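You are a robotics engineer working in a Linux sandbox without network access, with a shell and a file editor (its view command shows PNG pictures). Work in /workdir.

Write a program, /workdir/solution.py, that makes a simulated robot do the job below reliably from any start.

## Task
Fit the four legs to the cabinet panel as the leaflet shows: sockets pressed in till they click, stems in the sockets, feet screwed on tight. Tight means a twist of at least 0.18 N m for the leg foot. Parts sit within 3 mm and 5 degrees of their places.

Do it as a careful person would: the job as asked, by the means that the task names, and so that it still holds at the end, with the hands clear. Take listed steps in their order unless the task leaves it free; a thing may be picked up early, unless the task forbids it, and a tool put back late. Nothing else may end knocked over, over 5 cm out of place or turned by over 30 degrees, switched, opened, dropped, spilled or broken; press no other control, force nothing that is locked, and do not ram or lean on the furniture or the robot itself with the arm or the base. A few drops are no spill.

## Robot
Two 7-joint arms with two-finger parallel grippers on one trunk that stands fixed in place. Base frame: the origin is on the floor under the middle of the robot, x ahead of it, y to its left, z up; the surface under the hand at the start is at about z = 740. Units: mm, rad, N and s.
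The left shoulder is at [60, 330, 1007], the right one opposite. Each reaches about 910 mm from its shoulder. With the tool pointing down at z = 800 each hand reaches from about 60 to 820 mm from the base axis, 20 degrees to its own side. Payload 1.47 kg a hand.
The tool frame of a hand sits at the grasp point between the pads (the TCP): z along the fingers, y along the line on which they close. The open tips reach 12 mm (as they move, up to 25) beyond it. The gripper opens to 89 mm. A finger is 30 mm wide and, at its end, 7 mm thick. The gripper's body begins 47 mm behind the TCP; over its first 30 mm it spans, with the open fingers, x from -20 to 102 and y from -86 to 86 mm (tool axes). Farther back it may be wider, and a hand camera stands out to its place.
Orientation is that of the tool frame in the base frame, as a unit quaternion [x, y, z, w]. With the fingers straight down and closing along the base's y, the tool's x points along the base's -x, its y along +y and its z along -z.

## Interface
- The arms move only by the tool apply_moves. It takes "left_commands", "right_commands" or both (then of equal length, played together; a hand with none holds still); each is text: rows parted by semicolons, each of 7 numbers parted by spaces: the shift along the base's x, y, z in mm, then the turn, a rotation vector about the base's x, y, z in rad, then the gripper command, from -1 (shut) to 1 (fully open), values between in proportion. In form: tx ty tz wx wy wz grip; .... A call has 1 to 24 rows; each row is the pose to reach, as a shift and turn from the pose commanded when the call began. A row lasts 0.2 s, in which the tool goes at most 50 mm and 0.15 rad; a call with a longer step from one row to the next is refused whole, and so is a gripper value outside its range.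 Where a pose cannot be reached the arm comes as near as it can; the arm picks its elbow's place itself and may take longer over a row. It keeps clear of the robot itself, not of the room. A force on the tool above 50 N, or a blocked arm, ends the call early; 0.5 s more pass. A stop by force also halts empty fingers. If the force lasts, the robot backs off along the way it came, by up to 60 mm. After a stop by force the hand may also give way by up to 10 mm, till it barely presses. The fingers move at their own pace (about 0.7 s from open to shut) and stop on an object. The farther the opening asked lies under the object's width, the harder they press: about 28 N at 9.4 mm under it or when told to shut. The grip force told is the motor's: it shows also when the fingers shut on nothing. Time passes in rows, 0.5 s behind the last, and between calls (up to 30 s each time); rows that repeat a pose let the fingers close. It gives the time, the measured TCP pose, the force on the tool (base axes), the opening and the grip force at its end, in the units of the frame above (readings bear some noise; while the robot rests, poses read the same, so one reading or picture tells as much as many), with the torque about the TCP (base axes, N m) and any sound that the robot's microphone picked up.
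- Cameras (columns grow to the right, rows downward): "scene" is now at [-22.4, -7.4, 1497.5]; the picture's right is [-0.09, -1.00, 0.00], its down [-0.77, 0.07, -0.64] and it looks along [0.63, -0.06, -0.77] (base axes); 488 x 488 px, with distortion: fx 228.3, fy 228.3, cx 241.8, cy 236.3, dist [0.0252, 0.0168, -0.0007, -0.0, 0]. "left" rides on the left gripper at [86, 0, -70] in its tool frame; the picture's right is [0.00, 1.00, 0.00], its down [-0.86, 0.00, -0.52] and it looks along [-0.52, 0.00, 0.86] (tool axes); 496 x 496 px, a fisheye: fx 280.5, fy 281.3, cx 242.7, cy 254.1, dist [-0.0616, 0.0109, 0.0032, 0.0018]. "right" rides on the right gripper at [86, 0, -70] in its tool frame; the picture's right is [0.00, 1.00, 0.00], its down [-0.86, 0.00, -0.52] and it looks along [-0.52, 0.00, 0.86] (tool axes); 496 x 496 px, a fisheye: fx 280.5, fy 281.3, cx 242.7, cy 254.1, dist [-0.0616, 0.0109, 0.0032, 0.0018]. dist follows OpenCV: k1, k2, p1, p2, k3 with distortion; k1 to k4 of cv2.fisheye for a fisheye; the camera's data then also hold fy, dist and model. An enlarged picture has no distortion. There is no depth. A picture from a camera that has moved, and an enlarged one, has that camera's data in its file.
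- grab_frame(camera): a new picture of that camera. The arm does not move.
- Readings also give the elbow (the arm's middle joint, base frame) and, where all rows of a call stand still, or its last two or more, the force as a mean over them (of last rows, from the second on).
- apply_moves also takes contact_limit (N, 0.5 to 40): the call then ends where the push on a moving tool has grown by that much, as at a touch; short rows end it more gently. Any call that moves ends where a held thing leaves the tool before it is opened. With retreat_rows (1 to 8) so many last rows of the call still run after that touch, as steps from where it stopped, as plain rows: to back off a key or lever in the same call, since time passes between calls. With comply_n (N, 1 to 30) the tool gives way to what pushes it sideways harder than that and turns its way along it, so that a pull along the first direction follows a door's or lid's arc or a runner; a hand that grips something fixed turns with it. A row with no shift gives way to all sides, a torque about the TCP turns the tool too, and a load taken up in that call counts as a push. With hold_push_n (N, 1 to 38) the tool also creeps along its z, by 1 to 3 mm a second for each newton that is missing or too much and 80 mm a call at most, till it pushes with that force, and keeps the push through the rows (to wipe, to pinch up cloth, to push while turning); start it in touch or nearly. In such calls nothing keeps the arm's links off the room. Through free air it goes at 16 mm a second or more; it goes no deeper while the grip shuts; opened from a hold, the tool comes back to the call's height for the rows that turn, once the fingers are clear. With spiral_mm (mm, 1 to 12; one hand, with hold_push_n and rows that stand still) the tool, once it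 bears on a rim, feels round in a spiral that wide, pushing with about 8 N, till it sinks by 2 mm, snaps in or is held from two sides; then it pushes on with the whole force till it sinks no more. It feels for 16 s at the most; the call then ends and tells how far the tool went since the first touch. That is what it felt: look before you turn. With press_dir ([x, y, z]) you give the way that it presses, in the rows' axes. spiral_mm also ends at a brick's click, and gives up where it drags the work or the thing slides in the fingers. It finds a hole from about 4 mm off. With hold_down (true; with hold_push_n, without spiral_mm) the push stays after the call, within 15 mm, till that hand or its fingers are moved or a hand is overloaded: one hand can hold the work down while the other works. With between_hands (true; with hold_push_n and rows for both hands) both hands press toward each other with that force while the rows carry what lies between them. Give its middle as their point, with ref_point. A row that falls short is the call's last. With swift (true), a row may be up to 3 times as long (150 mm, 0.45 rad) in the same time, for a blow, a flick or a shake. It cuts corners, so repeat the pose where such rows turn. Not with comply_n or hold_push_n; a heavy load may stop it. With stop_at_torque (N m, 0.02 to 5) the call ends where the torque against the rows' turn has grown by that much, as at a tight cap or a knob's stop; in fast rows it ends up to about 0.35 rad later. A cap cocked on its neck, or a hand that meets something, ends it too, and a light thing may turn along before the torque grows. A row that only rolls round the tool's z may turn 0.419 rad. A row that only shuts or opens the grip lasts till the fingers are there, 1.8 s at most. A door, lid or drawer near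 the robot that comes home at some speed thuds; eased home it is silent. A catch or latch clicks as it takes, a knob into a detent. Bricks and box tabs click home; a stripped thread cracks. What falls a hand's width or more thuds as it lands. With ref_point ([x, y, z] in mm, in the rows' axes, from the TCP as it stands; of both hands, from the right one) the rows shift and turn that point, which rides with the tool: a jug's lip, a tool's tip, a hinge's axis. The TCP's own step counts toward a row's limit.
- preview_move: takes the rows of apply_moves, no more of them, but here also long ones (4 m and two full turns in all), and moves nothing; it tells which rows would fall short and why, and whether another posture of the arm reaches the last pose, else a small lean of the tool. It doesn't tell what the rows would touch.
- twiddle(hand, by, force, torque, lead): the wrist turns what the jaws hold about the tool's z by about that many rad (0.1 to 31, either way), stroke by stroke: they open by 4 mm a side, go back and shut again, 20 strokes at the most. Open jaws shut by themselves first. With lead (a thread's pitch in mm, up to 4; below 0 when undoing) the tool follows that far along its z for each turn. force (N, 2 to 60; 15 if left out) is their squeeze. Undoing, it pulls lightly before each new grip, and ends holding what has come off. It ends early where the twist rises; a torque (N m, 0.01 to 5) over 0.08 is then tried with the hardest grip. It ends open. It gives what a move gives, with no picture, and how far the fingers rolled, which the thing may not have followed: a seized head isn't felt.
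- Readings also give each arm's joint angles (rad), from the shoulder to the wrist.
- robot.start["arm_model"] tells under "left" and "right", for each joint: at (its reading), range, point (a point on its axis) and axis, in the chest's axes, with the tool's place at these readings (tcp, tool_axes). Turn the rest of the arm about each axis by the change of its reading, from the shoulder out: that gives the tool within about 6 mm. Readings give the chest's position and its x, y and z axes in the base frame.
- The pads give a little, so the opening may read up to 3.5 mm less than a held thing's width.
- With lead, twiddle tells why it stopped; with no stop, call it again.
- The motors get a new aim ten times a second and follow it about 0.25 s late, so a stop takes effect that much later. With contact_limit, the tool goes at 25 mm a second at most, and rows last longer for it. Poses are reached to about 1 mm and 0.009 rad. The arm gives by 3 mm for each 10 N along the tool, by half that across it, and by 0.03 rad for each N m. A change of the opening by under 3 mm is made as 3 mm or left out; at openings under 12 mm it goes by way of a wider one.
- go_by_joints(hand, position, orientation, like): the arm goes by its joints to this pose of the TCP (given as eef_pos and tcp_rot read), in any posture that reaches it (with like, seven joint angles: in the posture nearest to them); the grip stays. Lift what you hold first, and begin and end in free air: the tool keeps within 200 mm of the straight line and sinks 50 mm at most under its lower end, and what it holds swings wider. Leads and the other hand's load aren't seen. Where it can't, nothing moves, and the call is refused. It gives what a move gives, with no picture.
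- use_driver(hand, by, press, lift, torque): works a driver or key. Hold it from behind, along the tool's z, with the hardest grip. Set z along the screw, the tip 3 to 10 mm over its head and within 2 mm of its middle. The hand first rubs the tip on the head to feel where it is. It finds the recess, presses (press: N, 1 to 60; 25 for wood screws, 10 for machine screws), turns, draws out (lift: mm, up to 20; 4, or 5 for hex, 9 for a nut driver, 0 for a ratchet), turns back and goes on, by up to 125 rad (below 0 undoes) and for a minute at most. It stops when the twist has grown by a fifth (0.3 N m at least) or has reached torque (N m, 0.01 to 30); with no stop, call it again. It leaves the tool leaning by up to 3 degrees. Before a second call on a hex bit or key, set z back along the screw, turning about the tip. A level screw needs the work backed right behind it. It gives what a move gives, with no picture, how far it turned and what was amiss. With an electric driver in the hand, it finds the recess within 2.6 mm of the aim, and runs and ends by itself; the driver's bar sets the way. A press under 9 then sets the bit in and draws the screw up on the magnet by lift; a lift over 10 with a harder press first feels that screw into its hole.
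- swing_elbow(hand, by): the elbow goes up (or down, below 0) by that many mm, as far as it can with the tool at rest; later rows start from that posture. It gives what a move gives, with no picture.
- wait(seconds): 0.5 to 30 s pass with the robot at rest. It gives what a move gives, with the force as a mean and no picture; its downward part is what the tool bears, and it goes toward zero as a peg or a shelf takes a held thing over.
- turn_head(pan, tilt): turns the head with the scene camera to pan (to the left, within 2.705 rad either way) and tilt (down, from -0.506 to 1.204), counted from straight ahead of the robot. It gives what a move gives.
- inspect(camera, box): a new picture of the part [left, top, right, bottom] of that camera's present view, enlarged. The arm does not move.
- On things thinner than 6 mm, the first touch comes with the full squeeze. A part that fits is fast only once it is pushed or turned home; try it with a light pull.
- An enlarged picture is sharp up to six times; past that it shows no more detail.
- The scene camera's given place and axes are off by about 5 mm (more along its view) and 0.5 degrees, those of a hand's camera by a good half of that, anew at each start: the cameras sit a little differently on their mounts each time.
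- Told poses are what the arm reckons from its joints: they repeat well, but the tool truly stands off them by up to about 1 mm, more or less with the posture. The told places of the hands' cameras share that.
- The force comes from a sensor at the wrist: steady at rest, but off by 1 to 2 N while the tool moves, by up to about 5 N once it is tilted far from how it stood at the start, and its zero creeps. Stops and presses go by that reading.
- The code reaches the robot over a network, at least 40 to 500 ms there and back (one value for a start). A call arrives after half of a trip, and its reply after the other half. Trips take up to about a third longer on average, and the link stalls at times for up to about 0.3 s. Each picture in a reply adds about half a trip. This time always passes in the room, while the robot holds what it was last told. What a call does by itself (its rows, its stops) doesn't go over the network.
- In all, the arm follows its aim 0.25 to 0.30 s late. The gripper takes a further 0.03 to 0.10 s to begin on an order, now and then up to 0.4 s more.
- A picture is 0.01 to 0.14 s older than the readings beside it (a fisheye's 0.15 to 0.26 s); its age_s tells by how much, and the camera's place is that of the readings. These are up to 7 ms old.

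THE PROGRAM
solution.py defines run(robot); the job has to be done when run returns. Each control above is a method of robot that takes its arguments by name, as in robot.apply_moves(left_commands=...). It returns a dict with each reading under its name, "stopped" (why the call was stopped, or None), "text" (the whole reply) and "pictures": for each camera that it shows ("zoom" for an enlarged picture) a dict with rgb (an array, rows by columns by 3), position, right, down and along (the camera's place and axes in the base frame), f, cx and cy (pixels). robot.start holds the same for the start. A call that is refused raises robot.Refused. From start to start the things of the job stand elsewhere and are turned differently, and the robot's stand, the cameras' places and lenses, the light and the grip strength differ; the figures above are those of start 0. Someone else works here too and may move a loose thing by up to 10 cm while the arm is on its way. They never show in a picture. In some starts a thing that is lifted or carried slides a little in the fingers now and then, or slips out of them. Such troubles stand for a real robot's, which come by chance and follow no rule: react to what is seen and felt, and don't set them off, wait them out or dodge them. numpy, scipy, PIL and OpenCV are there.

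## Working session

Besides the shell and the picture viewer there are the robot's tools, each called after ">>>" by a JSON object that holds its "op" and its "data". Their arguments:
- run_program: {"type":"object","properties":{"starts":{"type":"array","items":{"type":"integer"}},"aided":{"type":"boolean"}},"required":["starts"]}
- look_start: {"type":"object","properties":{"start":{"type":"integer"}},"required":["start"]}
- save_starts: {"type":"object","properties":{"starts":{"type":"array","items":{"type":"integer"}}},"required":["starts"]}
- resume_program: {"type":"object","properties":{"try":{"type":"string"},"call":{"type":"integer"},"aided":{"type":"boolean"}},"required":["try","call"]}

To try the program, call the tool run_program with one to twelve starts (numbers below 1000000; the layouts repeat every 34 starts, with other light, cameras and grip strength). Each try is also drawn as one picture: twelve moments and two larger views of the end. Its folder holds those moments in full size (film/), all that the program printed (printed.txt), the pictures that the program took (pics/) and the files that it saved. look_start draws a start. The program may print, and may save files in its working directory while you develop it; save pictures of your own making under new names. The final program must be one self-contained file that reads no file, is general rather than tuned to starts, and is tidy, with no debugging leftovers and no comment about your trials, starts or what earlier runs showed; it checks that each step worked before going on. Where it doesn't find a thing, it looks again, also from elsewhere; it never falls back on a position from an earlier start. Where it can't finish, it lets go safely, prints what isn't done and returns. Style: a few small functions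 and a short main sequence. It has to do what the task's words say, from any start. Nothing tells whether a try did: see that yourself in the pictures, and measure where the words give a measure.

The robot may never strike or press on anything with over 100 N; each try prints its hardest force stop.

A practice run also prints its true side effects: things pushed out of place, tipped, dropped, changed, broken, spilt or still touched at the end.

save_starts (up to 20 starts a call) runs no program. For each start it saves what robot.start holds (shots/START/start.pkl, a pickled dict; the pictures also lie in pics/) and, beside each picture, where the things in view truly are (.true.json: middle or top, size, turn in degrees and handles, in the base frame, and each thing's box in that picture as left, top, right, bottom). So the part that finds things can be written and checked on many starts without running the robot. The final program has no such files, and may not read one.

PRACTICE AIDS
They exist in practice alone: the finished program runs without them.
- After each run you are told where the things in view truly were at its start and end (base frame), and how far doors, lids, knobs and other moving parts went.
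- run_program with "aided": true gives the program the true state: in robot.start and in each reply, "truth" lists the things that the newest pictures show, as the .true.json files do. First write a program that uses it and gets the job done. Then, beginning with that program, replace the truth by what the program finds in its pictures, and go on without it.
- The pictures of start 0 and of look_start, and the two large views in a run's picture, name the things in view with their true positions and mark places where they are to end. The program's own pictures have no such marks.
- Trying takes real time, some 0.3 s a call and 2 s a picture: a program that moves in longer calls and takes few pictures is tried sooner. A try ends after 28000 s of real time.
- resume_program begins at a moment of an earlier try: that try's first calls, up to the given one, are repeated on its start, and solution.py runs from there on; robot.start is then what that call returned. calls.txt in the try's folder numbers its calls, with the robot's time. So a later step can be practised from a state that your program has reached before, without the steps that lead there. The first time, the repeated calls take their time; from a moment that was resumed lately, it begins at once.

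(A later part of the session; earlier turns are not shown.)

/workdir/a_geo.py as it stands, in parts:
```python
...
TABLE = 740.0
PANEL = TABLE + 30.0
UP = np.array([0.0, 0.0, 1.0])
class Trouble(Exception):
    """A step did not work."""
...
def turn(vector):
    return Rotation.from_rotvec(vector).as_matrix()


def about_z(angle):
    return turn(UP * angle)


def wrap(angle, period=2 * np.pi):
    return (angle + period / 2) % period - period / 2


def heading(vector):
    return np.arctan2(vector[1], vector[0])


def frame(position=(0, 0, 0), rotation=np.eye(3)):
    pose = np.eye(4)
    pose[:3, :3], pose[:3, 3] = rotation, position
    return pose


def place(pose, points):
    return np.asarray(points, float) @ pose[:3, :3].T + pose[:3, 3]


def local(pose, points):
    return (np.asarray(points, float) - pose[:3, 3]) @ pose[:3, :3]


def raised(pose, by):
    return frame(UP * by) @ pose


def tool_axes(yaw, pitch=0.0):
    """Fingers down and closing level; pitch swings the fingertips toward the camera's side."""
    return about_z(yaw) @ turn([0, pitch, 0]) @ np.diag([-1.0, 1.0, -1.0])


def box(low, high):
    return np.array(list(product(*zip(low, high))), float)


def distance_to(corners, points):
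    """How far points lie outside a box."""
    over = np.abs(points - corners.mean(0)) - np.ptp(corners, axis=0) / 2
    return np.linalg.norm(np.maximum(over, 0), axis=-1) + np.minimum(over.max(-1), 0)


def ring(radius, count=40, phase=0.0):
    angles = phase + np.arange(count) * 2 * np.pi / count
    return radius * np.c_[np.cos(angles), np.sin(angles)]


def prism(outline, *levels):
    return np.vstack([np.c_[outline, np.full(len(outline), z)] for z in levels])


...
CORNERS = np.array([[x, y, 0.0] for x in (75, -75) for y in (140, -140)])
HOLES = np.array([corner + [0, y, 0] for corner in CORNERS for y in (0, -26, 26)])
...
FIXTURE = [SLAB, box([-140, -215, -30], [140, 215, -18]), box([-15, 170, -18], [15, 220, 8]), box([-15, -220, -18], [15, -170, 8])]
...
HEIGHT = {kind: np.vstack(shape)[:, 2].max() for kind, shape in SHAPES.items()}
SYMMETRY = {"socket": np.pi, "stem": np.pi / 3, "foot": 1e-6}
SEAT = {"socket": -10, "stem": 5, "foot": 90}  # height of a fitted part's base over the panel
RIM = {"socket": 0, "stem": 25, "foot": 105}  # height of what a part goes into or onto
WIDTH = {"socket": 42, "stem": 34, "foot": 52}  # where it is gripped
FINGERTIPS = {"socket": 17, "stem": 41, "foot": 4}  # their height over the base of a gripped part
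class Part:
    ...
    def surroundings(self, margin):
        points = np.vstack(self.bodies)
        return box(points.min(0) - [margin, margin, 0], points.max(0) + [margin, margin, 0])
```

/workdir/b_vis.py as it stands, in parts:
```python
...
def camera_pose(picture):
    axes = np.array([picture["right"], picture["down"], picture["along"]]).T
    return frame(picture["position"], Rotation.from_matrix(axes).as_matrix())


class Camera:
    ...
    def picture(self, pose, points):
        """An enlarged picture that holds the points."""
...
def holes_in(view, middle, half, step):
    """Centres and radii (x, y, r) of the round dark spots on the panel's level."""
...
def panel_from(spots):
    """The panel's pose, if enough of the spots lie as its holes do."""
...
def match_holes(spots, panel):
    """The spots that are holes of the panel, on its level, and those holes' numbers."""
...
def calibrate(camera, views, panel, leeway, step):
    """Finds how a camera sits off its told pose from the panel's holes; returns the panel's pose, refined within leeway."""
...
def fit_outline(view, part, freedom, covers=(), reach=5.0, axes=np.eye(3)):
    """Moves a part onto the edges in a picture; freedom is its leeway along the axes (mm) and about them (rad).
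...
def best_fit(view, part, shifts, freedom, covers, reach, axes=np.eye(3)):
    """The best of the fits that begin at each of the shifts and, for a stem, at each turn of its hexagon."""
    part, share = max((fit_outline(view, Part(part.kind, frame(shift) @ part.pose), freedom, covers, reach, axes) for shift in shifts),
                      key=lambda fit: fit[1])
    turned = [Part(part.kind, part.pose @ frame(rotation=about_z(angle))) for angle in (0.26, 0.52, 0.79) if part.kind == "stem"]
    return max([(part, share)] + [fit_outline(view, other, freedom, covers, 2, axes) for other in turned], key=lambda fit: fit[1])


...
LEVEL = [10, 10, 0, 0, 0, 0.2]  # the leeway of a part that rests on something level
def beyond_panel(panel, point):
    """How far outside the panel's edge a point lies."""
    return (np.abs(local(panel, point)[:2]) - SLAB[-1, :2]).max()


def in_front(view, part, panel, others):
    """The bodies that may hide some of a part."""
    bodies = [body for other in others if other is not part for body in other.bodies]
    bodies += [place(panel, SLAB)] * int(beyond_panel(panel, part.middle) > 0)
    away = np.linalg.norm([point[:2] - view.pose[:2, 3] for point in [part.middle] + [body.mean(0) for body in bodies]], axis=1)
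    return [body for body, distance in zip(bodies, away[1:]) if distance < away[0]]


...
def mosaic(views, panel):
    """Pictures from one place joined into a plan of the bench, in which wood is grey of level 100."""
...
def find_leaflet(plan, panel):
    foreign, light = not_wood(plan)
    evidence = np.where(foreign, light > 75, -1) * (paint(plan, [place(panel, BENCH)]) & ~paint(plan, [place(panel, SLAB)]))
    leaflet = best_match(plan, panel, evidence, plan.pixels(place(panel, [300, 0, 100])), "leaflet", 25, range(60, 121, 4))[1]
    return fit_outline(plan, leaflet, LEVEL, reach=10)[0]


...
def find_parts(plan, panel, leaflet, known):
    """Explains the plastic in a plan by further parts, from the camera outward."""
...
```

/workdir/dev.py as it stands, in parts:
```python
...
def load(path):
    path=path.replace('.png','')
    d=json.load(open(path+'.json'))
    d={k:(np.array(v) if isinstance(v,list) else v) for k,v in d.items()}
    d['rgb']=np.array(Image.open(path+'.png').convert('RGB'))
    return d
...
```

```bash
cd /workdir && cat > c_hand.py <<'E'


# ---------------------------------------------------------------- a hand

TIP = 24.0  # how far the fingertips reach beyond the TCP
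BODY = [box([-40, -86, -130], [40, 86, -47]), box([0, -30, -130], [110, 30, -47]), box([-55, -55, -300], [55, 55, -130])]


def fingers(opening):
    """The fingers and their links as boxes in the tool's frame."""
    return [box([-half, side * opening / 2, low], [half, side * (opening / 2 + thick), high])
            for half, thick, low, high in ((15, 13, -15, TIP), (19, 42, -47, -15)) for side in (1, -1)]


class Hand:
    def __init__(self, robot, name):
        self.robot, self.name, self.side = robot, name, 1 if name == "left" else -1
        self.reading, self.opening = robot.start, 89.0
        self.shoulder = np.add(robot.start["chest position"], robot.start["arm_model"][name]["point"][0])
        self.camera = Camera(robot, name)
        self.camera_seat = np.linalg.inv(self.pose) @ camera_pose(self.camera.lens)
        self.load = None  # the held part, in the tool's frame

    def read(self, what):
        return np.array(self.reading[f"{self.name}_{what}"])

    @property
    def pose(self):
        return frame(self.read("eef_pos"), Rotation.from_quat(self.read("tcp_rot")).as_matrix())

    @property
    def held(self):
        return Part(self.load.kind, self.pose @ self.load.pose)

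    @property
    def roll(self):
        """The last joint's angle, counted about the tool's z."""
        return -self.side * self.read("joint angles")[6]

    def roll_at(self, pose):
        """About the roll that a pose needs."""
        return -heading(-local(pose, self.shoulder))

    def slack(self, pose):
        """How much of the arm's length a pose leaves to spare."""
        x, y, z = local(pose, self.shoulder)
        return 648.8 - np.hypot(np.hypot(x, y) - 76, z + 247)

    def reaches(self, pose):
        return min(self.slack(pose), self.slack(raised(pose, 60))) > 12 and abs(self.roll_at(pose)) < 2.3

    def within_reach(self, pose):
        """The pose, leaned away from the shoulder as far as the arm's length calls for."""
        away = np.cross(pose[:3, 3] - self.shoulder, UP)
        leaned = [frame(pose[:3, 3], turn(away / np.linalg.norm(away) * lean) @ pose[:3, :3]) for lean in np.arange(0, 0.7, 0.01)]
        return max(leaned, key=lambda option: min(self.slack(option), 10))

    def play(self, poses, **options):
        """Goes through the poses, a row each; tells whether nothing stopped it."""
        base, grip = self.pose, np.clip(self.opening / 44.5 - 1, -1, 1)
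        for first in range(0, len(poses), 24):
            rows = [[*(pose - base)[:3, 3], *Rotation.from_matrix(pose[:3, :3] @ base[:3, :3].T).as_rotvec(), grip]
                    for pose in poses[first:first + 24]]
            text = ";".join(" ".join(f"{value:.4f}" for value in row) for row in rows)
            self.reading = self.robot.apply_moves(**{self.name + "_commands": text}, **options)
            show(self, f"play {len(rows)} {options or ''}", quiet=not options)  # DEV
            if self.reading["stopped"]:
                return False
            base = poses[first + len(rows) - 1]
        return True

    def path(self, start, goal):
        """Rows that ease from start to goal, rolling the way that the last joint allows."""
        shift, change = (goal - start)[:3, 3], start[:3, :3].T @ goal[:3, :3]
        roll = np.arctan2(change[1, 0] - change[0, 1], change[0, 0] + change[1, 1])
        swing = Rotation.from_matrix(change @ about_z(-roll)).as_rotvec()
        if abs(roll) > 0.5:
            wanted = self.roll_at(goal) - self.roll
            roll = wanted + wrap(roll - wanted)
        rows = max(np.linalg.norm(shift) / (36 if self.load else 48), (np.linalg.norm(swing) + abs(roll)) / 0.145)
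        count = int(rows) + 2 if rows > 0.1 else 1
        steps = np.minimum(np.minimum(np.arange(1, count + 1), np.arange(count, 0, -1)), 2)
        return [frame(start[:3, 3] + shift * s, start[:3, :3] @ turn(swing * s) @ about_z(roll * s)) for s in np.cumsum(steps) / steps.sum()]

    def move(self, *stops):
        """Goes by straight lines through free air."""
        stops = [self.pose, *stops]
        if not self.play([row for start, goal in zip(stops, stops[1:]) for row in self.path(start, goal)]):
            raise Trouble(f"the {self.name} hand was stopped: {self.reading['stopped']}")
        if np.abs((self.pose - stops[-1]) * [60, 60, 60, 1]).max() > 12:
            raise Trouble(f"the {self.name} hand fell short of its aim")

    def travel(self, goal, height):
        """Goes up to a height, across and down to the goal."""
        self.move(*(self.within_reach(raised(pose, max(height - pose[2, 3], 0))) for pose in (self.pose, goal)), goal)

    def settle(self, goal):
        """Goes to a pose and makes good what is left of the way."""
        self.move(goal)
        self.move(goal)

    def grip(self, opening):
        self.opening = opening
        self.play([self.pose])

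    def holds(self, kind):
        return self.read("grip_force") > 8 and -6 < self.read("finger_gap") - WIDTH[kind] < 3

    def press(self, force, seconds, **options):
        """Pushes along the fingers, giving way sideways."""
        return self.play([self.pose] * round(seconds * 5), hold_push_n=force, **(options or {"comply_n": 1.5}))

    def spin(self, angle, step, **options):
        """Turns about the tool's z, by step a row at the most."""
        angles = np.linspace(0, angle, int(abs(angle) / step) + 2)[1:]
        return self.play([self.pose @ frame(rotation=about_z(each)) for each in angles], **options)

    def look(self, points):
        self.reading = self.robot.wait(seconds=0.8)
        return self.camera.picture(self.pose @ self.camera_seat, points)

    def park(self):
        """Goes out to the side, clear of the bench and of the scene camera's view."""
        aside = frame([200, 620 * self.side, 1030], tool_axes(2.2 * self.side))
        if np.linalg.norm((self.pose - aside)[:3, 3]) > 30:
            self.travel(aside, 960)
E
cat > d_job.py <<'E'


# ---------------------------------------------------------------- what is known of the bench

class Bench:
    def __init__(self, robot):
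        self.hands = [Hand(robot, "left"), Hand(robot, "right")]
        self.scene = Camera(robot, "scene")
        self.eye = camera_pose(self.scene.lens)
        self.panel, self.leaflet, self.loose = None, None, []
        self.legs = [{} for _ in CORNERS]

    @property
    def fitted(self):
        return [part for leg in self.legs for part in leg.values()]

    def lacking(self, kind):
        return [corner for corner, leg in enumerate(self.legs) if kind not in leg]

    def seat(self, corner, kind):
        """Where a part of that kind belongs."""
        return self.panel @ frame(CORNERS[corner] + UP * SEAT[kind], about_z(np.pi / 2))

    def park(self, but=None):
        for hand in self.hands:
            if hand is not but:
                hand.park()

    def travel(self, hand, goal):
        """Takes a hand and what it holds over everything on the bench to a pose."""
        self.park(but=hand)
        tallest = max([TABLE + HEIGHT["stem"]] + [np.vstack(part.bodies)[:, 2].max() for part in self.loose + self.fitted])
        hanging = max(np.vstack(hand.load.bodies)[:, 2].max() if hand.load else 0, TIP + 6)
        hand.travel(goal, tallest + hanging + 15)

    def clearance(self, pose, opening, ignored=None):
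        """The least room between a hand at a pose and the things on the bench."""
        boxes = fingers(opening) + BODY
        balls = np.vstack([part.balls for part in self.loose + self.fitted + [self.leaflet] if part is not ignored])
        centres, corners = local(pose, balls[:, :3]), local(self.panel, place(pose, np.vstack(boxes)))
        return min([(distance_to(each, centres) - balls[:, 3]).min() for each in boxes] + [distance_to(each, corners).min() for each in FIXTURE])


def find_panel(bench):
    """Looks for the panel's holes where the head points, then to both sides; returns the picture that shows them."""
    ahead = bench.eye[:3, 3] + bench.eye[:3, 2] * 640 / bench.eye[0, 2]
    for x, y in ((0, 0), (0, 200), (0, -200), (120, 0), (0, 400), (0, -400)):
        middle = np.array([ahead[0] + x, ahead[1] + y, PANEL])
        view = bench.scene.picture(bench.eye, middle + box([-180, -260, 0], [180, 260, 0]))
        bench.panel = panel_from(holes_in(view, middle, (200, 280), 0.8))
        if bench.panel is not None:
            return view
    raise Trouble("the panel was not found")


def calibrate_hand(bench, hand):
    """Views the nearer holes from four sides; returns the panel's pose as this hand finds it."""
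    own = place(bench.panel, CORNERS[CORNERS[:, 1] * hand.side > 0])
    middle, views = own.mean(0) - [40, 0, 0], []
    for around, height in ((1.0, 180), (2.4, 110), (3.8, 180), (5.2, 180)):
        axes = tool_axes(heading(middle - hand.shoulder) + hand.side * around)
        bench.travel(hand, hand.within_reach(frame(middle + UP * height, axes)))
        views.append(hand.look(np.vstack([box(corner - [30, 50, 0], corner + [30, 50, 0]) for corner in own])))
    return calibrate(hand.camera, views, bench.panel, 30, 0.35)


def take_bearings(bench):
    """Finds the panel, and how each of the three cameras truly sits."""
    bench.park()
    view = find_panel(bench)
    left, right = [calibrate_hand(bench, hand) for hand in bench.hands]
    bench.panel = frame((left + right)[:3, 3] / 2, about_z(heading((left + right)[:3, 0])))
    calibrate(bench.scene, [view], bench.panel, 0.01, 0.8)


def survey(bench):
    """Finds the leaflet and the loose parts with the scene camera."""
    bench.park()
    thirds = [place(bench.panel, box([-215, y - 220, -30], [340, y + 220, 70])) for y in (-410, 0, 410)]
    plan = mosaic([bench.scene.picture(bench.eye, third) for third in thirds], bench.panel)
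    bench.leaflet = bench.leaflet or find_leaflet(plan, bench.panel)
    bench.loose = find_parts(plan, bench.panel, bench.leaflet, bench.fitted)
    log_survey(bench, plan)  # DEV


def search(bench, kind):
    """Looks down on the bench with the hands' cameras for a part that the scene camera does not show."""
    for x, y in product((-120, 60), (0, -330, 330)):
        middle = place(bench.panel, [x, y, -30])
        hand = min(bench.hands, key=lambda each: np.linalg.norm(middle - each.shoulder))
        bench.travel(hand, hand.within_reach(frame(middle + [-60, 0, 330], tool_axes(np.pi))))
        plan = mosaic([hand.look(middle + box([-130, -230, 0], [160, 230, 0]))], bench.panel)
        bench.loose += find_parts(plan, bench.panel, bench.leaflet, bench.fitted + bench.loose)
        log_survey(bench, plan)  # DEV
        if any(part.kind == kind for part in bench.loose):
            return
    raise Trouble(f"no further {kind} was found")


# ---------------------------------------------------------------- choosing a move

def opening_for(kind):
    return WIDTH[kind] + 22


def grip_on(part, yaw, pitch):
    """The tool's pose for a grip; yaw counts from the part's own."""
    rise = FINGERTIPS[part.kind] + TIP * np.cos(pitch) + 15 * np.sin(pitch)
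    return frame(part.pose[:3, 3] + UP * rise, tool_axes(part.yaw + yaw, pitch))


def best_grip(bench, hand, part, for_fitting):
    """Cost, yaw and pitch of the roomiest grip in reach, or None. To be fitted, a part is taken from straight above."""
    yaws = (-np.pi / 2, np.pi / 2) if for_fitting and part.kind == "socket" else np.arange(24) * np.pi / 12
    grips = []
    for yaw, pitch in product(yaws, [0.0] if for_fitting else np.arange(0, 1.0, 0.12)):
        pose = grip_on(part, yaw, pitch)
        if hand.reaches(pose):
            room = bench.clearance(pose, opening_for(part.kind), part)
            if room > 2:
                grips.append((10 * pitch + abs(hand.roll_at(pose)) - min(room, 15), yaw, pitch))
    return min(grips, default=None)


def corners_for(bench, hand, kind):
    """The corners lacking that kind which a hand can work at; first those that the other one is farthest from."""
    def slacks(corner):
        pose = frame(bench.seat(corner, "foot")[:3, 3] + UP * 45, tool_axes(0))
        return hand.slack(pose), max(each.slack(pose) for each in bench.hands if each is not hand)

    return sorted((corner for corner in bench.lacking(kind) if slacks(corner)[0] > min(slacks(corner)[1], 20)), key=lambda corner: slacks(corner)[1])


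def choose_move(bench, kind):
    """Hand, part, grip and corner to go on with. The corner is None where a part first has to be set down elsewhere."""
    parts = [part for part in bench.loose if part.kind == kind and part.upright]
    for for_fitting in (True, False):
        hands = [hand for hand in bench.hands if corners_for(bench, hand, kind) or not for_fitting]
        moves = [(hand, part, grip) for hand, part in product(hands, parts) if (grip := best_grip(bench, hand, part, for_fitting))]
        if moves:
            choice = [hand for hand, _, _ in moves].count
            hand, part, grip = min(moves, key=lambda move: (choice(move[0]) * for_fitting, move[2][0]))
            return hand, part, grip[1:], corners_for(bench, hand, kind)[0] if for_fitting else None
    raise Trouble(f"no {kind} can be gripped")


def free_spots(bench, hand, taker):
    """Level places to set a part down on, the best first: roomy, and within reach of both hands."""
    others = np.array([part.middle for part in bench.loose] + list(place(bench.panel, CORNERS)))[:, :2]
    spots = []
    for x, y in product(range(-160, 121, 20), range(-500, 501, 20)):
        spot = place(bench.panel, [x, y, 0])
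        edge, room = beyond_panel(bench.panel, spot), np.linalg.norm(others - spot[:2], axis=1).min()
        spot[2] = PANEL if edge < 0 else TABLE
        giving, taking = (each.slack(frame(spot + UP * 130, tool_axes(0))) for each in (hand, taker))
        if not -45 < edge < 80 and room > 70 and taking > 20:
            spots.append((min(room, 110) + min(giving, 20) / 2 + min(taking, 40) / 2 - np.hypot(x, y) / 20, spot))
    return [spot for _, spot in sorted(spots, key=lambda each: -each[0])]


def resting_pose(bench, hand, taker):
    """A pose of the tool that stands the held part upright on a free spot."""
    for spot in free_spots(bench, hand, taker):
        poses = [frame(spot, about_z(yaw)) @ np.linalg.inv(hand.load.pose) for yaw in np.arange(24) * np.pi / 12]
        for pose in sorted(filter(hand.reaches, poses), key=lambda each: abs(hand.roll_at(each))):
            if bench.clearance(raised(pose, 10), opening_for(hand.load.kind)) > 10:
                return pose
    raise Trouble("there is no free spot to set a part down")


# ---------------------------------------------------------------- taking and setting down

def hand_covers(hand):
    """What a hand hides from its own camera."""
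    return [place(hand.pose, finger) for finger in fingers(hand.read("finger_gap"))]


def look_closely(bench, hand, part):
    """Measures a loose part's pose anew with the hand's camera."""
    view = hand.look(part.surroundings(25))
    covers = hand_covers(hand) + in_front(view, part, bench.panel, bench.loose + bench.fitted)
    seen, share = best_fit(view, part, [(0, 0, 0), *prism(ring(9, 4), 0)], LEVEL, covers, 6)
    log_fit("loose", view, part, seen, share, covers)  # DEV
    if share < 0.65:
        raise Trouble(f"the {part.kind} is not where it was")
    part.pose = seen.pose


def pick_up(bench, hand, part, grip):
    hand.opening = opening_for(part.kind)
    bench.travel(hand, hand.within_reach(raised(grip_on(part, *grip), 100)))
    before = part.yaw
    look_closely(bench, hand, part)
    yaw, pitch = grip
    hand.settle(grip_on(part, yaw if part.kind == "socket" else yaw + before - part.yaw, pitch))
    hand.grip(0)
    show(hand, "gripped")  # DEV
    if not hand.holds(part.kind):
        raise Trouble(f"the grip missed the {part.kind}")
    bench.loose.remove(part)
    hand.load = Part(part.kind, np.linalg.inv(hand.pose) @ part.pose)


def measure_load(hand, view):
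    """Measures how the held part lies in the fingers."""
    covers, axes = hand_covers(hand), hand.pose[:3, :3]
    seen, share = best_fit(view, hand.held, [(0, 0, 0)], [2, 2, 2, 0, 0, 0.1], covers, 3, axes)
    log_fit("held", view, hand.held, seen, share, covers)  # DEV
    if share < 0.55 or not hand.holds(seen.kind):
        raise Trouble(f"the {seen.kind} has slid in the fingers")
    hand.load.pose = np.linalg.inv(hand.pose) @ seen.pose


def let_go(hand):
    """Opens the fingers and draws them up, clear of the part."""
    kind, hand.load = hand.load.kind, None
    hand.grip(opening_for(kind))
    hand.move(hand.within_reach(raised(hand.pose, 65)))


def set_down(bench, hand, taker):
    goal = resting_pose(bench, hand, taker)
    bench.travel(hand, raised(goal, 12))
    if hand.play([raised(goal, 12 - step) for step in range(2, 21, 2)], contact_limit=2.5) or not hand.holds(hand.load.kind):
        raise Trouble("the part did not come to stand")
    held = hand.held
    bench.loose.append(Part(held.kind, frame([*held.pose[:2, 3], (goal @ hand.load.pose)[2, 3]], about_z(held.yaw))))
    let_go(hand)


# ---------------------------------------------------------------- fitting

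def measure_seat(bench, hand, view, corner):
    """The pose that the held part is to have, from the holes or the part that it goes into."""
    kind = hand.load.kind
    seat = bench.seat(corner, kind)
    if kind == "socket":
        spots, numbers = match_holes(holes_in(view, place(bench.panel, CORNERS[corner]), (30, 50), 0.2), bench.panel)
        found, shift = len(numbers) >= 2, (spots - place(bench.panel, HOLES[numbers])).sum(0) / max(len(numbers), 1)
        log("holes", numbers, shift)  # DEV
    else:
        below = bench.legs[corner]["socket" if kind == "stem" else "stem"]
        covers = hand_covers(hand) + hand.held.bodies + [place(seat, prism(ring(23), RIM["stem"] - 35 - SEAT[kind], RIM["stem"] - SEAT[kind]))] * (kind == "foot")
        seen, share = fit_outline(view, below, [3, 3, 0, 0, 0, 0], covers, 4)
        log_fit("seat", view, below, seen, share, covers)  # DEV
        found, shift = share > 0.55, (seen.pose - seat)[:3, 3] * [1, 1, 0]
    if not found:
        raise Trouble(f"the place for the {kind} was not seen")
    return frame(shift) @ seat


def tool_over(hand, seat):
    """The pose of the tool, fingers down, that puts the held part at its seat with the wrist well within its range."""
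    kind, yaw = hand.load.kind, heading(seat[:3, 3] - hand.shoulder) + np.pi
    if kind == "foot":
        yaw += 2.3
    else:
        yaw += wrap(heading(seat[:3, 0]) - heading(tool_axes(yaw) @ hand.load.pose[:3, 0]), SYMMETRY[kind])
    return frame(seat[:3, 3] - tool_axes(yaw) @ hand.load.pose[:3, 3], tool_axes(yaw))


def line_up(bench, hand, corner):
    """Brings the held part to just over its place; returns its pose when fitted."""
    kind = hand.load.kind
    seat, rim = bench.seat(corner, kind), RIM[kind] - SEAT[kind]
    bench.travel(hand, hand.within_reach(raised(tool_over(hand, seat), rim + 50)))
    view = hand.look(np.vstack([hand.held.surroundings(8), place(seat, box([-42, -30, -SEAT[kind] * 0.4], [42, 30, rim]))]))
    measure_load(hand, view)
    seat = measure_seat(bench, hand, view, corner)
    goal = raised(tool_over(hand, seat), rim + 3)
    hand.move(hand.within_reach(raised(goal, 10)))
    hand.settle(goal)
    show(hand, "lined up")  # DEV
    return seat


def proud(hand, seat):
    """How far the held part stands above its seat."""
    return (hand.held.pose - seat)[2, 3]


def press_socket(hand, seat):
    hand.press(10, 2)
    if proud(hand, seat) > 9.3:
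        hand.press(12, 1, spiral_mm=3)
    if proud(hand, seat) < 9.3:
        hand.press(38, 3)
    hand.press(1, 2.4)
    log("proud", proud(hand, seat))  # DEV
    if proud(hand, seat) > 1.5:
        raise Trouble("the socket did not click home")


def insert_stem(hand, seat):
    hand.press(8, 3)
    if proud(hand, seat) > 16:
        hand.press(10, 1, spiral_mm=3)
    if 1.5 < proud(hand, seat) < 16:
        hand.press(22, 3)
    hand.press(1, 1.4)
    log("proud", proud(hand, seat))  # DEV
    if proud(hand, seat) > 2:
        raise Trouble("the stem did not go into its socket")


def regrip(hand):
    """Lets go of the foot, turns the wrist back and takes the foot again."""
    hand.press(1, 0.8)
    hand.grip(WIDTH["foot"] + 14)
    hand.spin(-2.85 - hand.roll, 0.41)
    hand.grip(0)


def tighten(hand, zero):
    """Turns on in small steps; tells whether the twist, read at rest, has come well over the 0.18 N m asked."""
    for _ in range(14):
        hand.spin(0.035, 0.1)
        show(hand, "tighten")  # DEV
        if hand.read("moment")[2] - zero > 0.255:
            return True
    return False


def screw_foot(hand, seat):
    zero = hand.read("moment")[2]
    hand.press(5, 1.6)
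    log("proud", proud(hand, seat))  # DEV
    for _ in range(12):
        if hand.roll > 2.0:
            regrip(hand)
        met = not hand.spin(min(2.6 - hand.roll, 5.7), 0.24, hold_push_n=4, stop_at_torque=0.11)
        log("proud", proud(hand, seat))  # DEV
        if met and tighten(hand, zero):
            break
    else:
        raise Trouble("the foot did not come tight")
    if proud(hand, seat) > 2.5:
        raise Trouble("the foot jammed on its thread")


def fit(bench, hand, corner):
    kind = hand.load.kind
    seat = line_up(bench, hand, corner)
    {"socket": press_socket, "stem": insert_stem, "foot": screw_foot}[kind](hand, seat)
    bench.legs[corner][kind] = Part(kind, seat)
    let_go(hand)


def move_one(bench, kind):
    """Fits one more part of a kind, or sets one down where the hand that has to fit it can take it."""
    if not any(part.kind == kind for part in bench.loose):
        search(bench, kind)
    hand, part, grip, corner = choose_move(bench, kind)
    log("MOVE", hand.name, kind, part.middle, np.degrees(grip), "corner", corner)  # DEV
    pick_up(bench, hand, part, grip)
    if corner is None:
        set_down(bench, hand, next(each for each in [hand, *bench.hands] if corners_for(bench, each, kind)))
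    else:
        fit(bench, hand, corner)


def free_hands(bench):
    """After a trouble: stands a part that is still held on a free spot, and takes the hands up."""
    for hand in bench.hands:
        if hand.load and hand.holds(hand.load.kind):
            try:
                set_down(bench, hand, hand)
            except Trouble:
                let_go(hand)
        elif hand.opening == 0:
            hand.load = None
            hand.grip(70)


def fit_all(bench, kind):
    """Fits the four parts of a kind, and looks at the bench anew whenever a step has not worked."""
    troubles = 0
    survey(bench)
    while bench.lacking(kind):
        try:
            move_one(bench, kind)
        except Trouble as trouble:
            log("TROUBLE", trouble)  # DEV
            troubles += 1
            free_hands(bench)
            if troubles > 3:
                raise
            survey(bench)


def run(robot):
    bench = Bench(robot)
    try:
        take_bearings(bench)
        for kind in ("socket", "stem", "foot"):
            fit_all(bench, kind)
    except Trouble as trouble:
        print(f"Not done: {trouble}. Still to fit:", ", ".join(f"{len(bench.lacking(kind))} x {kind}" for kind in SEAT))
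    bench.park()
    log_end(bench)  # DEV
E
cat > z_dev.py <<'E'


import pickle, time
np.set_printoptions(precision=1, suppress=True, linewidth=200, floatmode='maxprec')
T0 = time.time()
LOG = open('log.txt', 'w', buffering=1)
DEV = dict(truth=[], n=0, t=0, calls=0, data=[])
def log(*a):
    print(f"[{DEV['calls']} {DEV['t']:.0f}s {time.time() - T0:.0f}r]", *[round(float(x), 2) if isinstance(x, (float, np.floating)) else x for x in a], file=LOG)
def show(h, tag='', quiet=False):
    r = h.reading; n = h.name
    extra = [l[:160] for l in r['text'].split('\n') if not l.startswith(('left_', 'right_', 'left j', 'right j', 'chest', 'head', 't:', 'truth'))]
    if quiet and not extra and not r['stopped']: return
    R = h.pose[:3, :3] @ np.diag([-1, 1, -1])
    log('  ', tag, n[0], r[n + '_eef_pos'], 'ypr', Rotation.from_matrix(R).as_euler('zyx', degrees=True).round(1), 'roll %.2f' % h.roll, 'F', r[n + '_contact_force'], 'M', r[n + '_moment'], 'gap', r[n + '_finger_gap'], r[n + '_grip_force'], extra or '')
def pack(v): return dict(image=np.clip(v.image, 0, 255).astype(np.uint8), pose=v.pose, focus=v.focus, centre=v.centre)
def near_truth(part):
    ts = [t for t in DEV['truth'] if part.kind in t['name'] and 'leaflet' not in t['name']]
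    if not ts: return ''
    t = min(ts, key=lambda t: np.linalg.norm(part.middle - t['centre']))
    return f"err {part.middle - t['centre']} dyaw {np.degrees(wrap(part.yaw - np.radians(t['yaw']), SYMMETRY[part.kind])):.1f} truetilt {t['tilt']}"
def keep(name, **d):
    DEV['n'] += 1
    pickle.dump(dict(d, truth=DEV['truth']), open(f"d{DEV['n']:03d}_{name}.pkl", 'wb'))
def log_fit(tag, view, before, seen, share, covers):
    keep(tag + '_' + seen.kind, view=pack(view), before=before.pose, seen=seen.pose, kind=seen.kind, covers=covers)
    log('  ', tag, DEV['n'], seen.kind, seen.middle, 'moved', seen.middle - before.middle, '%.1f' % np.degrees(wrap(seen.yaw - before.yaw, SYMMETRY[seen.kind])), 'tilt %.1f' % np.degrees(np.arccos(min(seen.pose[2, 2], 1))), 'share %.2f' % share, near_truth(seen))
def log_survey(bench, plan):
    keep('survey', view=pack(plan), panel=bench.panel, leaflet=bench.leaflet.pose, fitted=[(p.kind, p.pose) for p in bench.fitted], loose=[(p.kind, p.pose) for p in bench.loose])
    log('SURVEY', DEV['n'], len(bench.loose), 'fitted', len(bench.fitted), '; '.join(f"{p.kind[:3]}{'' if p.upright else ' FALLEN'} {p.middle.round().astype(int)} {getattr(p, 'note', '')}" for p in bench.loose))
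def log_end(bench):
    bench.scene.robot.grab_frame(camera='scene')
    log('END', [(t['name'][4:], t['centre'], t['yaw'], t['tilt']) for t in DEV['truth']])
class Spy:
    def __init__(self, robot): self.robot = robot
    def __getattr__(self, name):
        f = getattr(self.robot, name)
        if name in ('start', 'Refused'): return f
        def call(**k):
            DEV['calls'] += 1
            r = f(**k)
            DEV['t'] = r.get('t', DEV['t'])
            if r.get('pictures'): DEV['truth'] = r.get('truth', [])
            return r
        return call
real_run = run
def run(robot): real_run(Spy(robot))
E
cat > mk.sh <<'E'
#!/bin/sh
# mk.sh: dev build (with optional extra file); mk.sh final: the clean program
if [ "$1" = final ]; then cat a_geo.py b_vis.py c_hand.py d_job.py | grep -v '# DEV$' > solution.py
else cat a_geo.py b_vis.py c_hand.py d_job.py z_dev.py $1 > solution.py; fi
python3 -c "import ast;ast.parse(open('solution.py').read())" && wc -l solution.py
E
./mk.sh; python3 -m pyflakes solution.py 2>&1 | head
```

```text
1052 solution.py
python3.13: No module named pyflakes
```

```bash
cd /workdir && ls && wc -l a_geo.py b_vis.py c_hand.py d_job.py z_dev.py && cat mk.sh && cat a_geo.py
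```

```text
a_geo.py
b_vis.py
body.py
c_hand.py
cal0.py
core.py
d_job.py
dat.py
dbg.py
det.py
dev.py
helpers.py
lay.py
lib0.py
mk.sh
mont.py
old
pics
runs
shots
solution.py
start0
t1.py
t2.py
t3.py
t4.py
t5.py
t6.py
t7.py
t8.py
tmp
vis.py
z_dev.py
  143 a_geo.py
  336 b_vis.py
  126 c_hand.py
  400 d_job.py
   47 z_dev.py
 1052 total
#!/bin/sh
# mk.sh: dev build (with optional extra file); mk.sh final: the clean program
if [ "$1" = final ]; then cat a_geo.py b_vis.py c_hand.py d_job.py | grep -v '# DEV$' > solution.py
else cat a_geo.py b_vis.py c_hand.py d_job.py z_dev.py $1 > solution.py; fi
python3 -c "import ast;ast.parse(open('solution.py').read())" && wc -l solution.py
"""Fits four legs (socket, stem, screwed foot) to the cabinet panel. Units: mm, rad, N."""
from itertools import combinations, permutations, product

import cv2
import numpy as np
from scipy.optimize import least_squares
from scipy.spatial.distance import cdist
from scipy.spatial.transform import Rotation

TABLE = 740.0
PANEL = TABLE + 30.0
UP = np.array([0.0, 0.0, 1.0])


class Trouble(Exception):
    """A step did not work."""


# ---------------------------------------------------------------- geometry

def turn(vector):
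    return Rotation.from_rotvec(vector).as_matrix()


def about_z(angle):
    return turn(UP * angle)


def wrap(angle, period=2 * np.pi):
    return (angle + period / 2) % period - period / 2


def heading(vector):
    return np.arctan2(vector[1], vector[0])


def frame(position=(0, 0, 0), rotation=np.eye(3)):
    pose = np.eye(4)
    pose[:3, :3], pose[:3, 3] = rotation, position
    return pose


def place(pose, points):
    return np.asarray(points, float) @ pose[:3, :3].T + pose[:3, 3]


def local(pose, points):
    return (np.asarray(points, float) - pose[:3, 3]) @ pose[:3, :3]


def raised(pose, by):
    return frame(UP * by) @ pose


def tool_axes(yaw, pitch=0.0):
    """Fingers down and closing level; pitch swings the fingertips toward the camera's side."""
    return about_z(yaw) @ turn([0, pitch, 0]) @ np.diag([-1.0, 1.0, -1.0])


def box(low, high):
    return np.array(list(product(*zip(low, high))), float)


def distance_to(corners, points):
    """How far points lie outside a box."""
    over = np.abs(points - corners.mean(0)) - np.ptp(corners, axis=0) / 2
    return np.linalg.norm(np.maximum(over, 0), axis=-1) + np.minimum(over.max(-1), 0)


def ring(radius, count=40, phase=0.0):
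    angles = phase + np.arange(count) * 2 * np.pi / count
    return radius * np.c_[np.cos(angles), np.sin(angles)]


def prism(outline, *levels):
    return np.vstack([np.c_[outline, np.full(len(outline), z)] for z in levels])


def rounded(half_x, half_y, radius):
    corner = ring(radius, 32, np.pi / 32)
    return corner + np.sign(corner) * [half_x - radius, half_y - radius]


# ---------------------------------------------------------------- the things of the job

# In the panel's frame: origin in the middle of its upper face, y along its length.
CORNERS = np.array([[x, y, 0.0] for x in (75, -75) for y in (140, -140)])
HOLES = np.array([corner + [0, y, 0] for corner in CORNERS for y in (0, -26, 26)])
SLAB = box([-120, -190, -18], [120, 190, 0])
FIXTURE = [SLAB, box([-140, -215, -30], [140, 215, -18]), box([-15, 170, -18], [15, 220, 8]), box([-15, -220, -18], [15, -170, 8])]
BENCH = box([-212, -615, -30], [440, 615, -30])

# In each thing's own frame, origin at its base: convex bodies for its outline, and balls (x, y, z, radius) to keep clear of.
SHAPES = {
    "socket": [np.vstack([prism(rounded(36, 23, 12), 11, 14.5), prism(rounded(35.5, 22.5, 11.5), 15)]),
               np.vstack([prism(ring(21), 15, 34.4), prism(ring(20.4), 35)]), prism(ring(9), 0, 11),
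               prism(ring(3.5, 12) + [26, 0], 1, 11), prism(ring(3.5, 12) - [26, 0], 1, 11)],
    "stem": [prism(ring(16.15, 6, np.pi / 6), 0, 20.7), prism(ring(17), 20.7, 84.4),
             np.vstack([prism(ring(13.75), 84.4, 98.5), prism(ring(12.85), 100)])],
    "foot": [prism(ring(18.2), 0, 18.7), np.vstack([prism(ring(26.2), 18.7, 27.7), prism(ring(24.2), 30)])],
    "leaflet": [box([-210, -1, 0], [210, 1, 297])],
}
BALLS = {
    "socket": np.array([[-14, 0, 12, 25], [0, 0, 16, 27], [14, 0, 12, 25]]),
    "stem": np.array([[0, 0, z, 18] for z in range(10, 91, 10)]),
    "foot": np.array([[0, 0, 18, 28]]),
    "leaflet": np.array([[x, 0, z, 15] for x in range(-210, 211, 21) for z in range(0, 298, 27)]),
}
HEIGHT = {kind: np.vstack(shape)[:, 2].max() for kind, shape in SHAPES.items()}
SYMMETRY = {"socket": np.pi, "stem": np.pi / 3, "foot": 1e-6}
SEAT = {"socket": -10, "stem": 5, "foot": 90}  # height of a fitted part's base over the panel
RIM = {"socket": 0, "stem": 25, "foot": 105}  # height of what a part goes into or onto
WIDTH = {"socket": 42, "stem": 34, "foot": 52}  # where it is gripped
FINGERTIPS = {"socket": 17, "stem": 41, "foot": 4}  # their height over the base of a gripped part


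class Part:
    def __init__(self, kind, pose):
        self.kind, self.pose = kind, pose

    @property
    def bodies(self):
        return [place(self.pose, body) for body in SHAPES[self.kind]]

    @property
    def balls(self):
        return np.c_[place(self.pose, BALLS[self.kind][:, :3]), BALLS[self.kind][:, 3]]

    @property
    def middle(self):
        return place(self.pose, UP * HEIGHT[self.kind] / 2)

    @property
    def yaw(self):
        return heading(self.pose[:3, 0])

    @property
    def upright(self):
        return self.pose[2, 2] > 0.95

    def surroundings(self, margin):
        points = np.vstack(self.bodies)
        return box(points.min(0) - [margin, margin, 0], points.max(0) + [margin, margin, 0])
```

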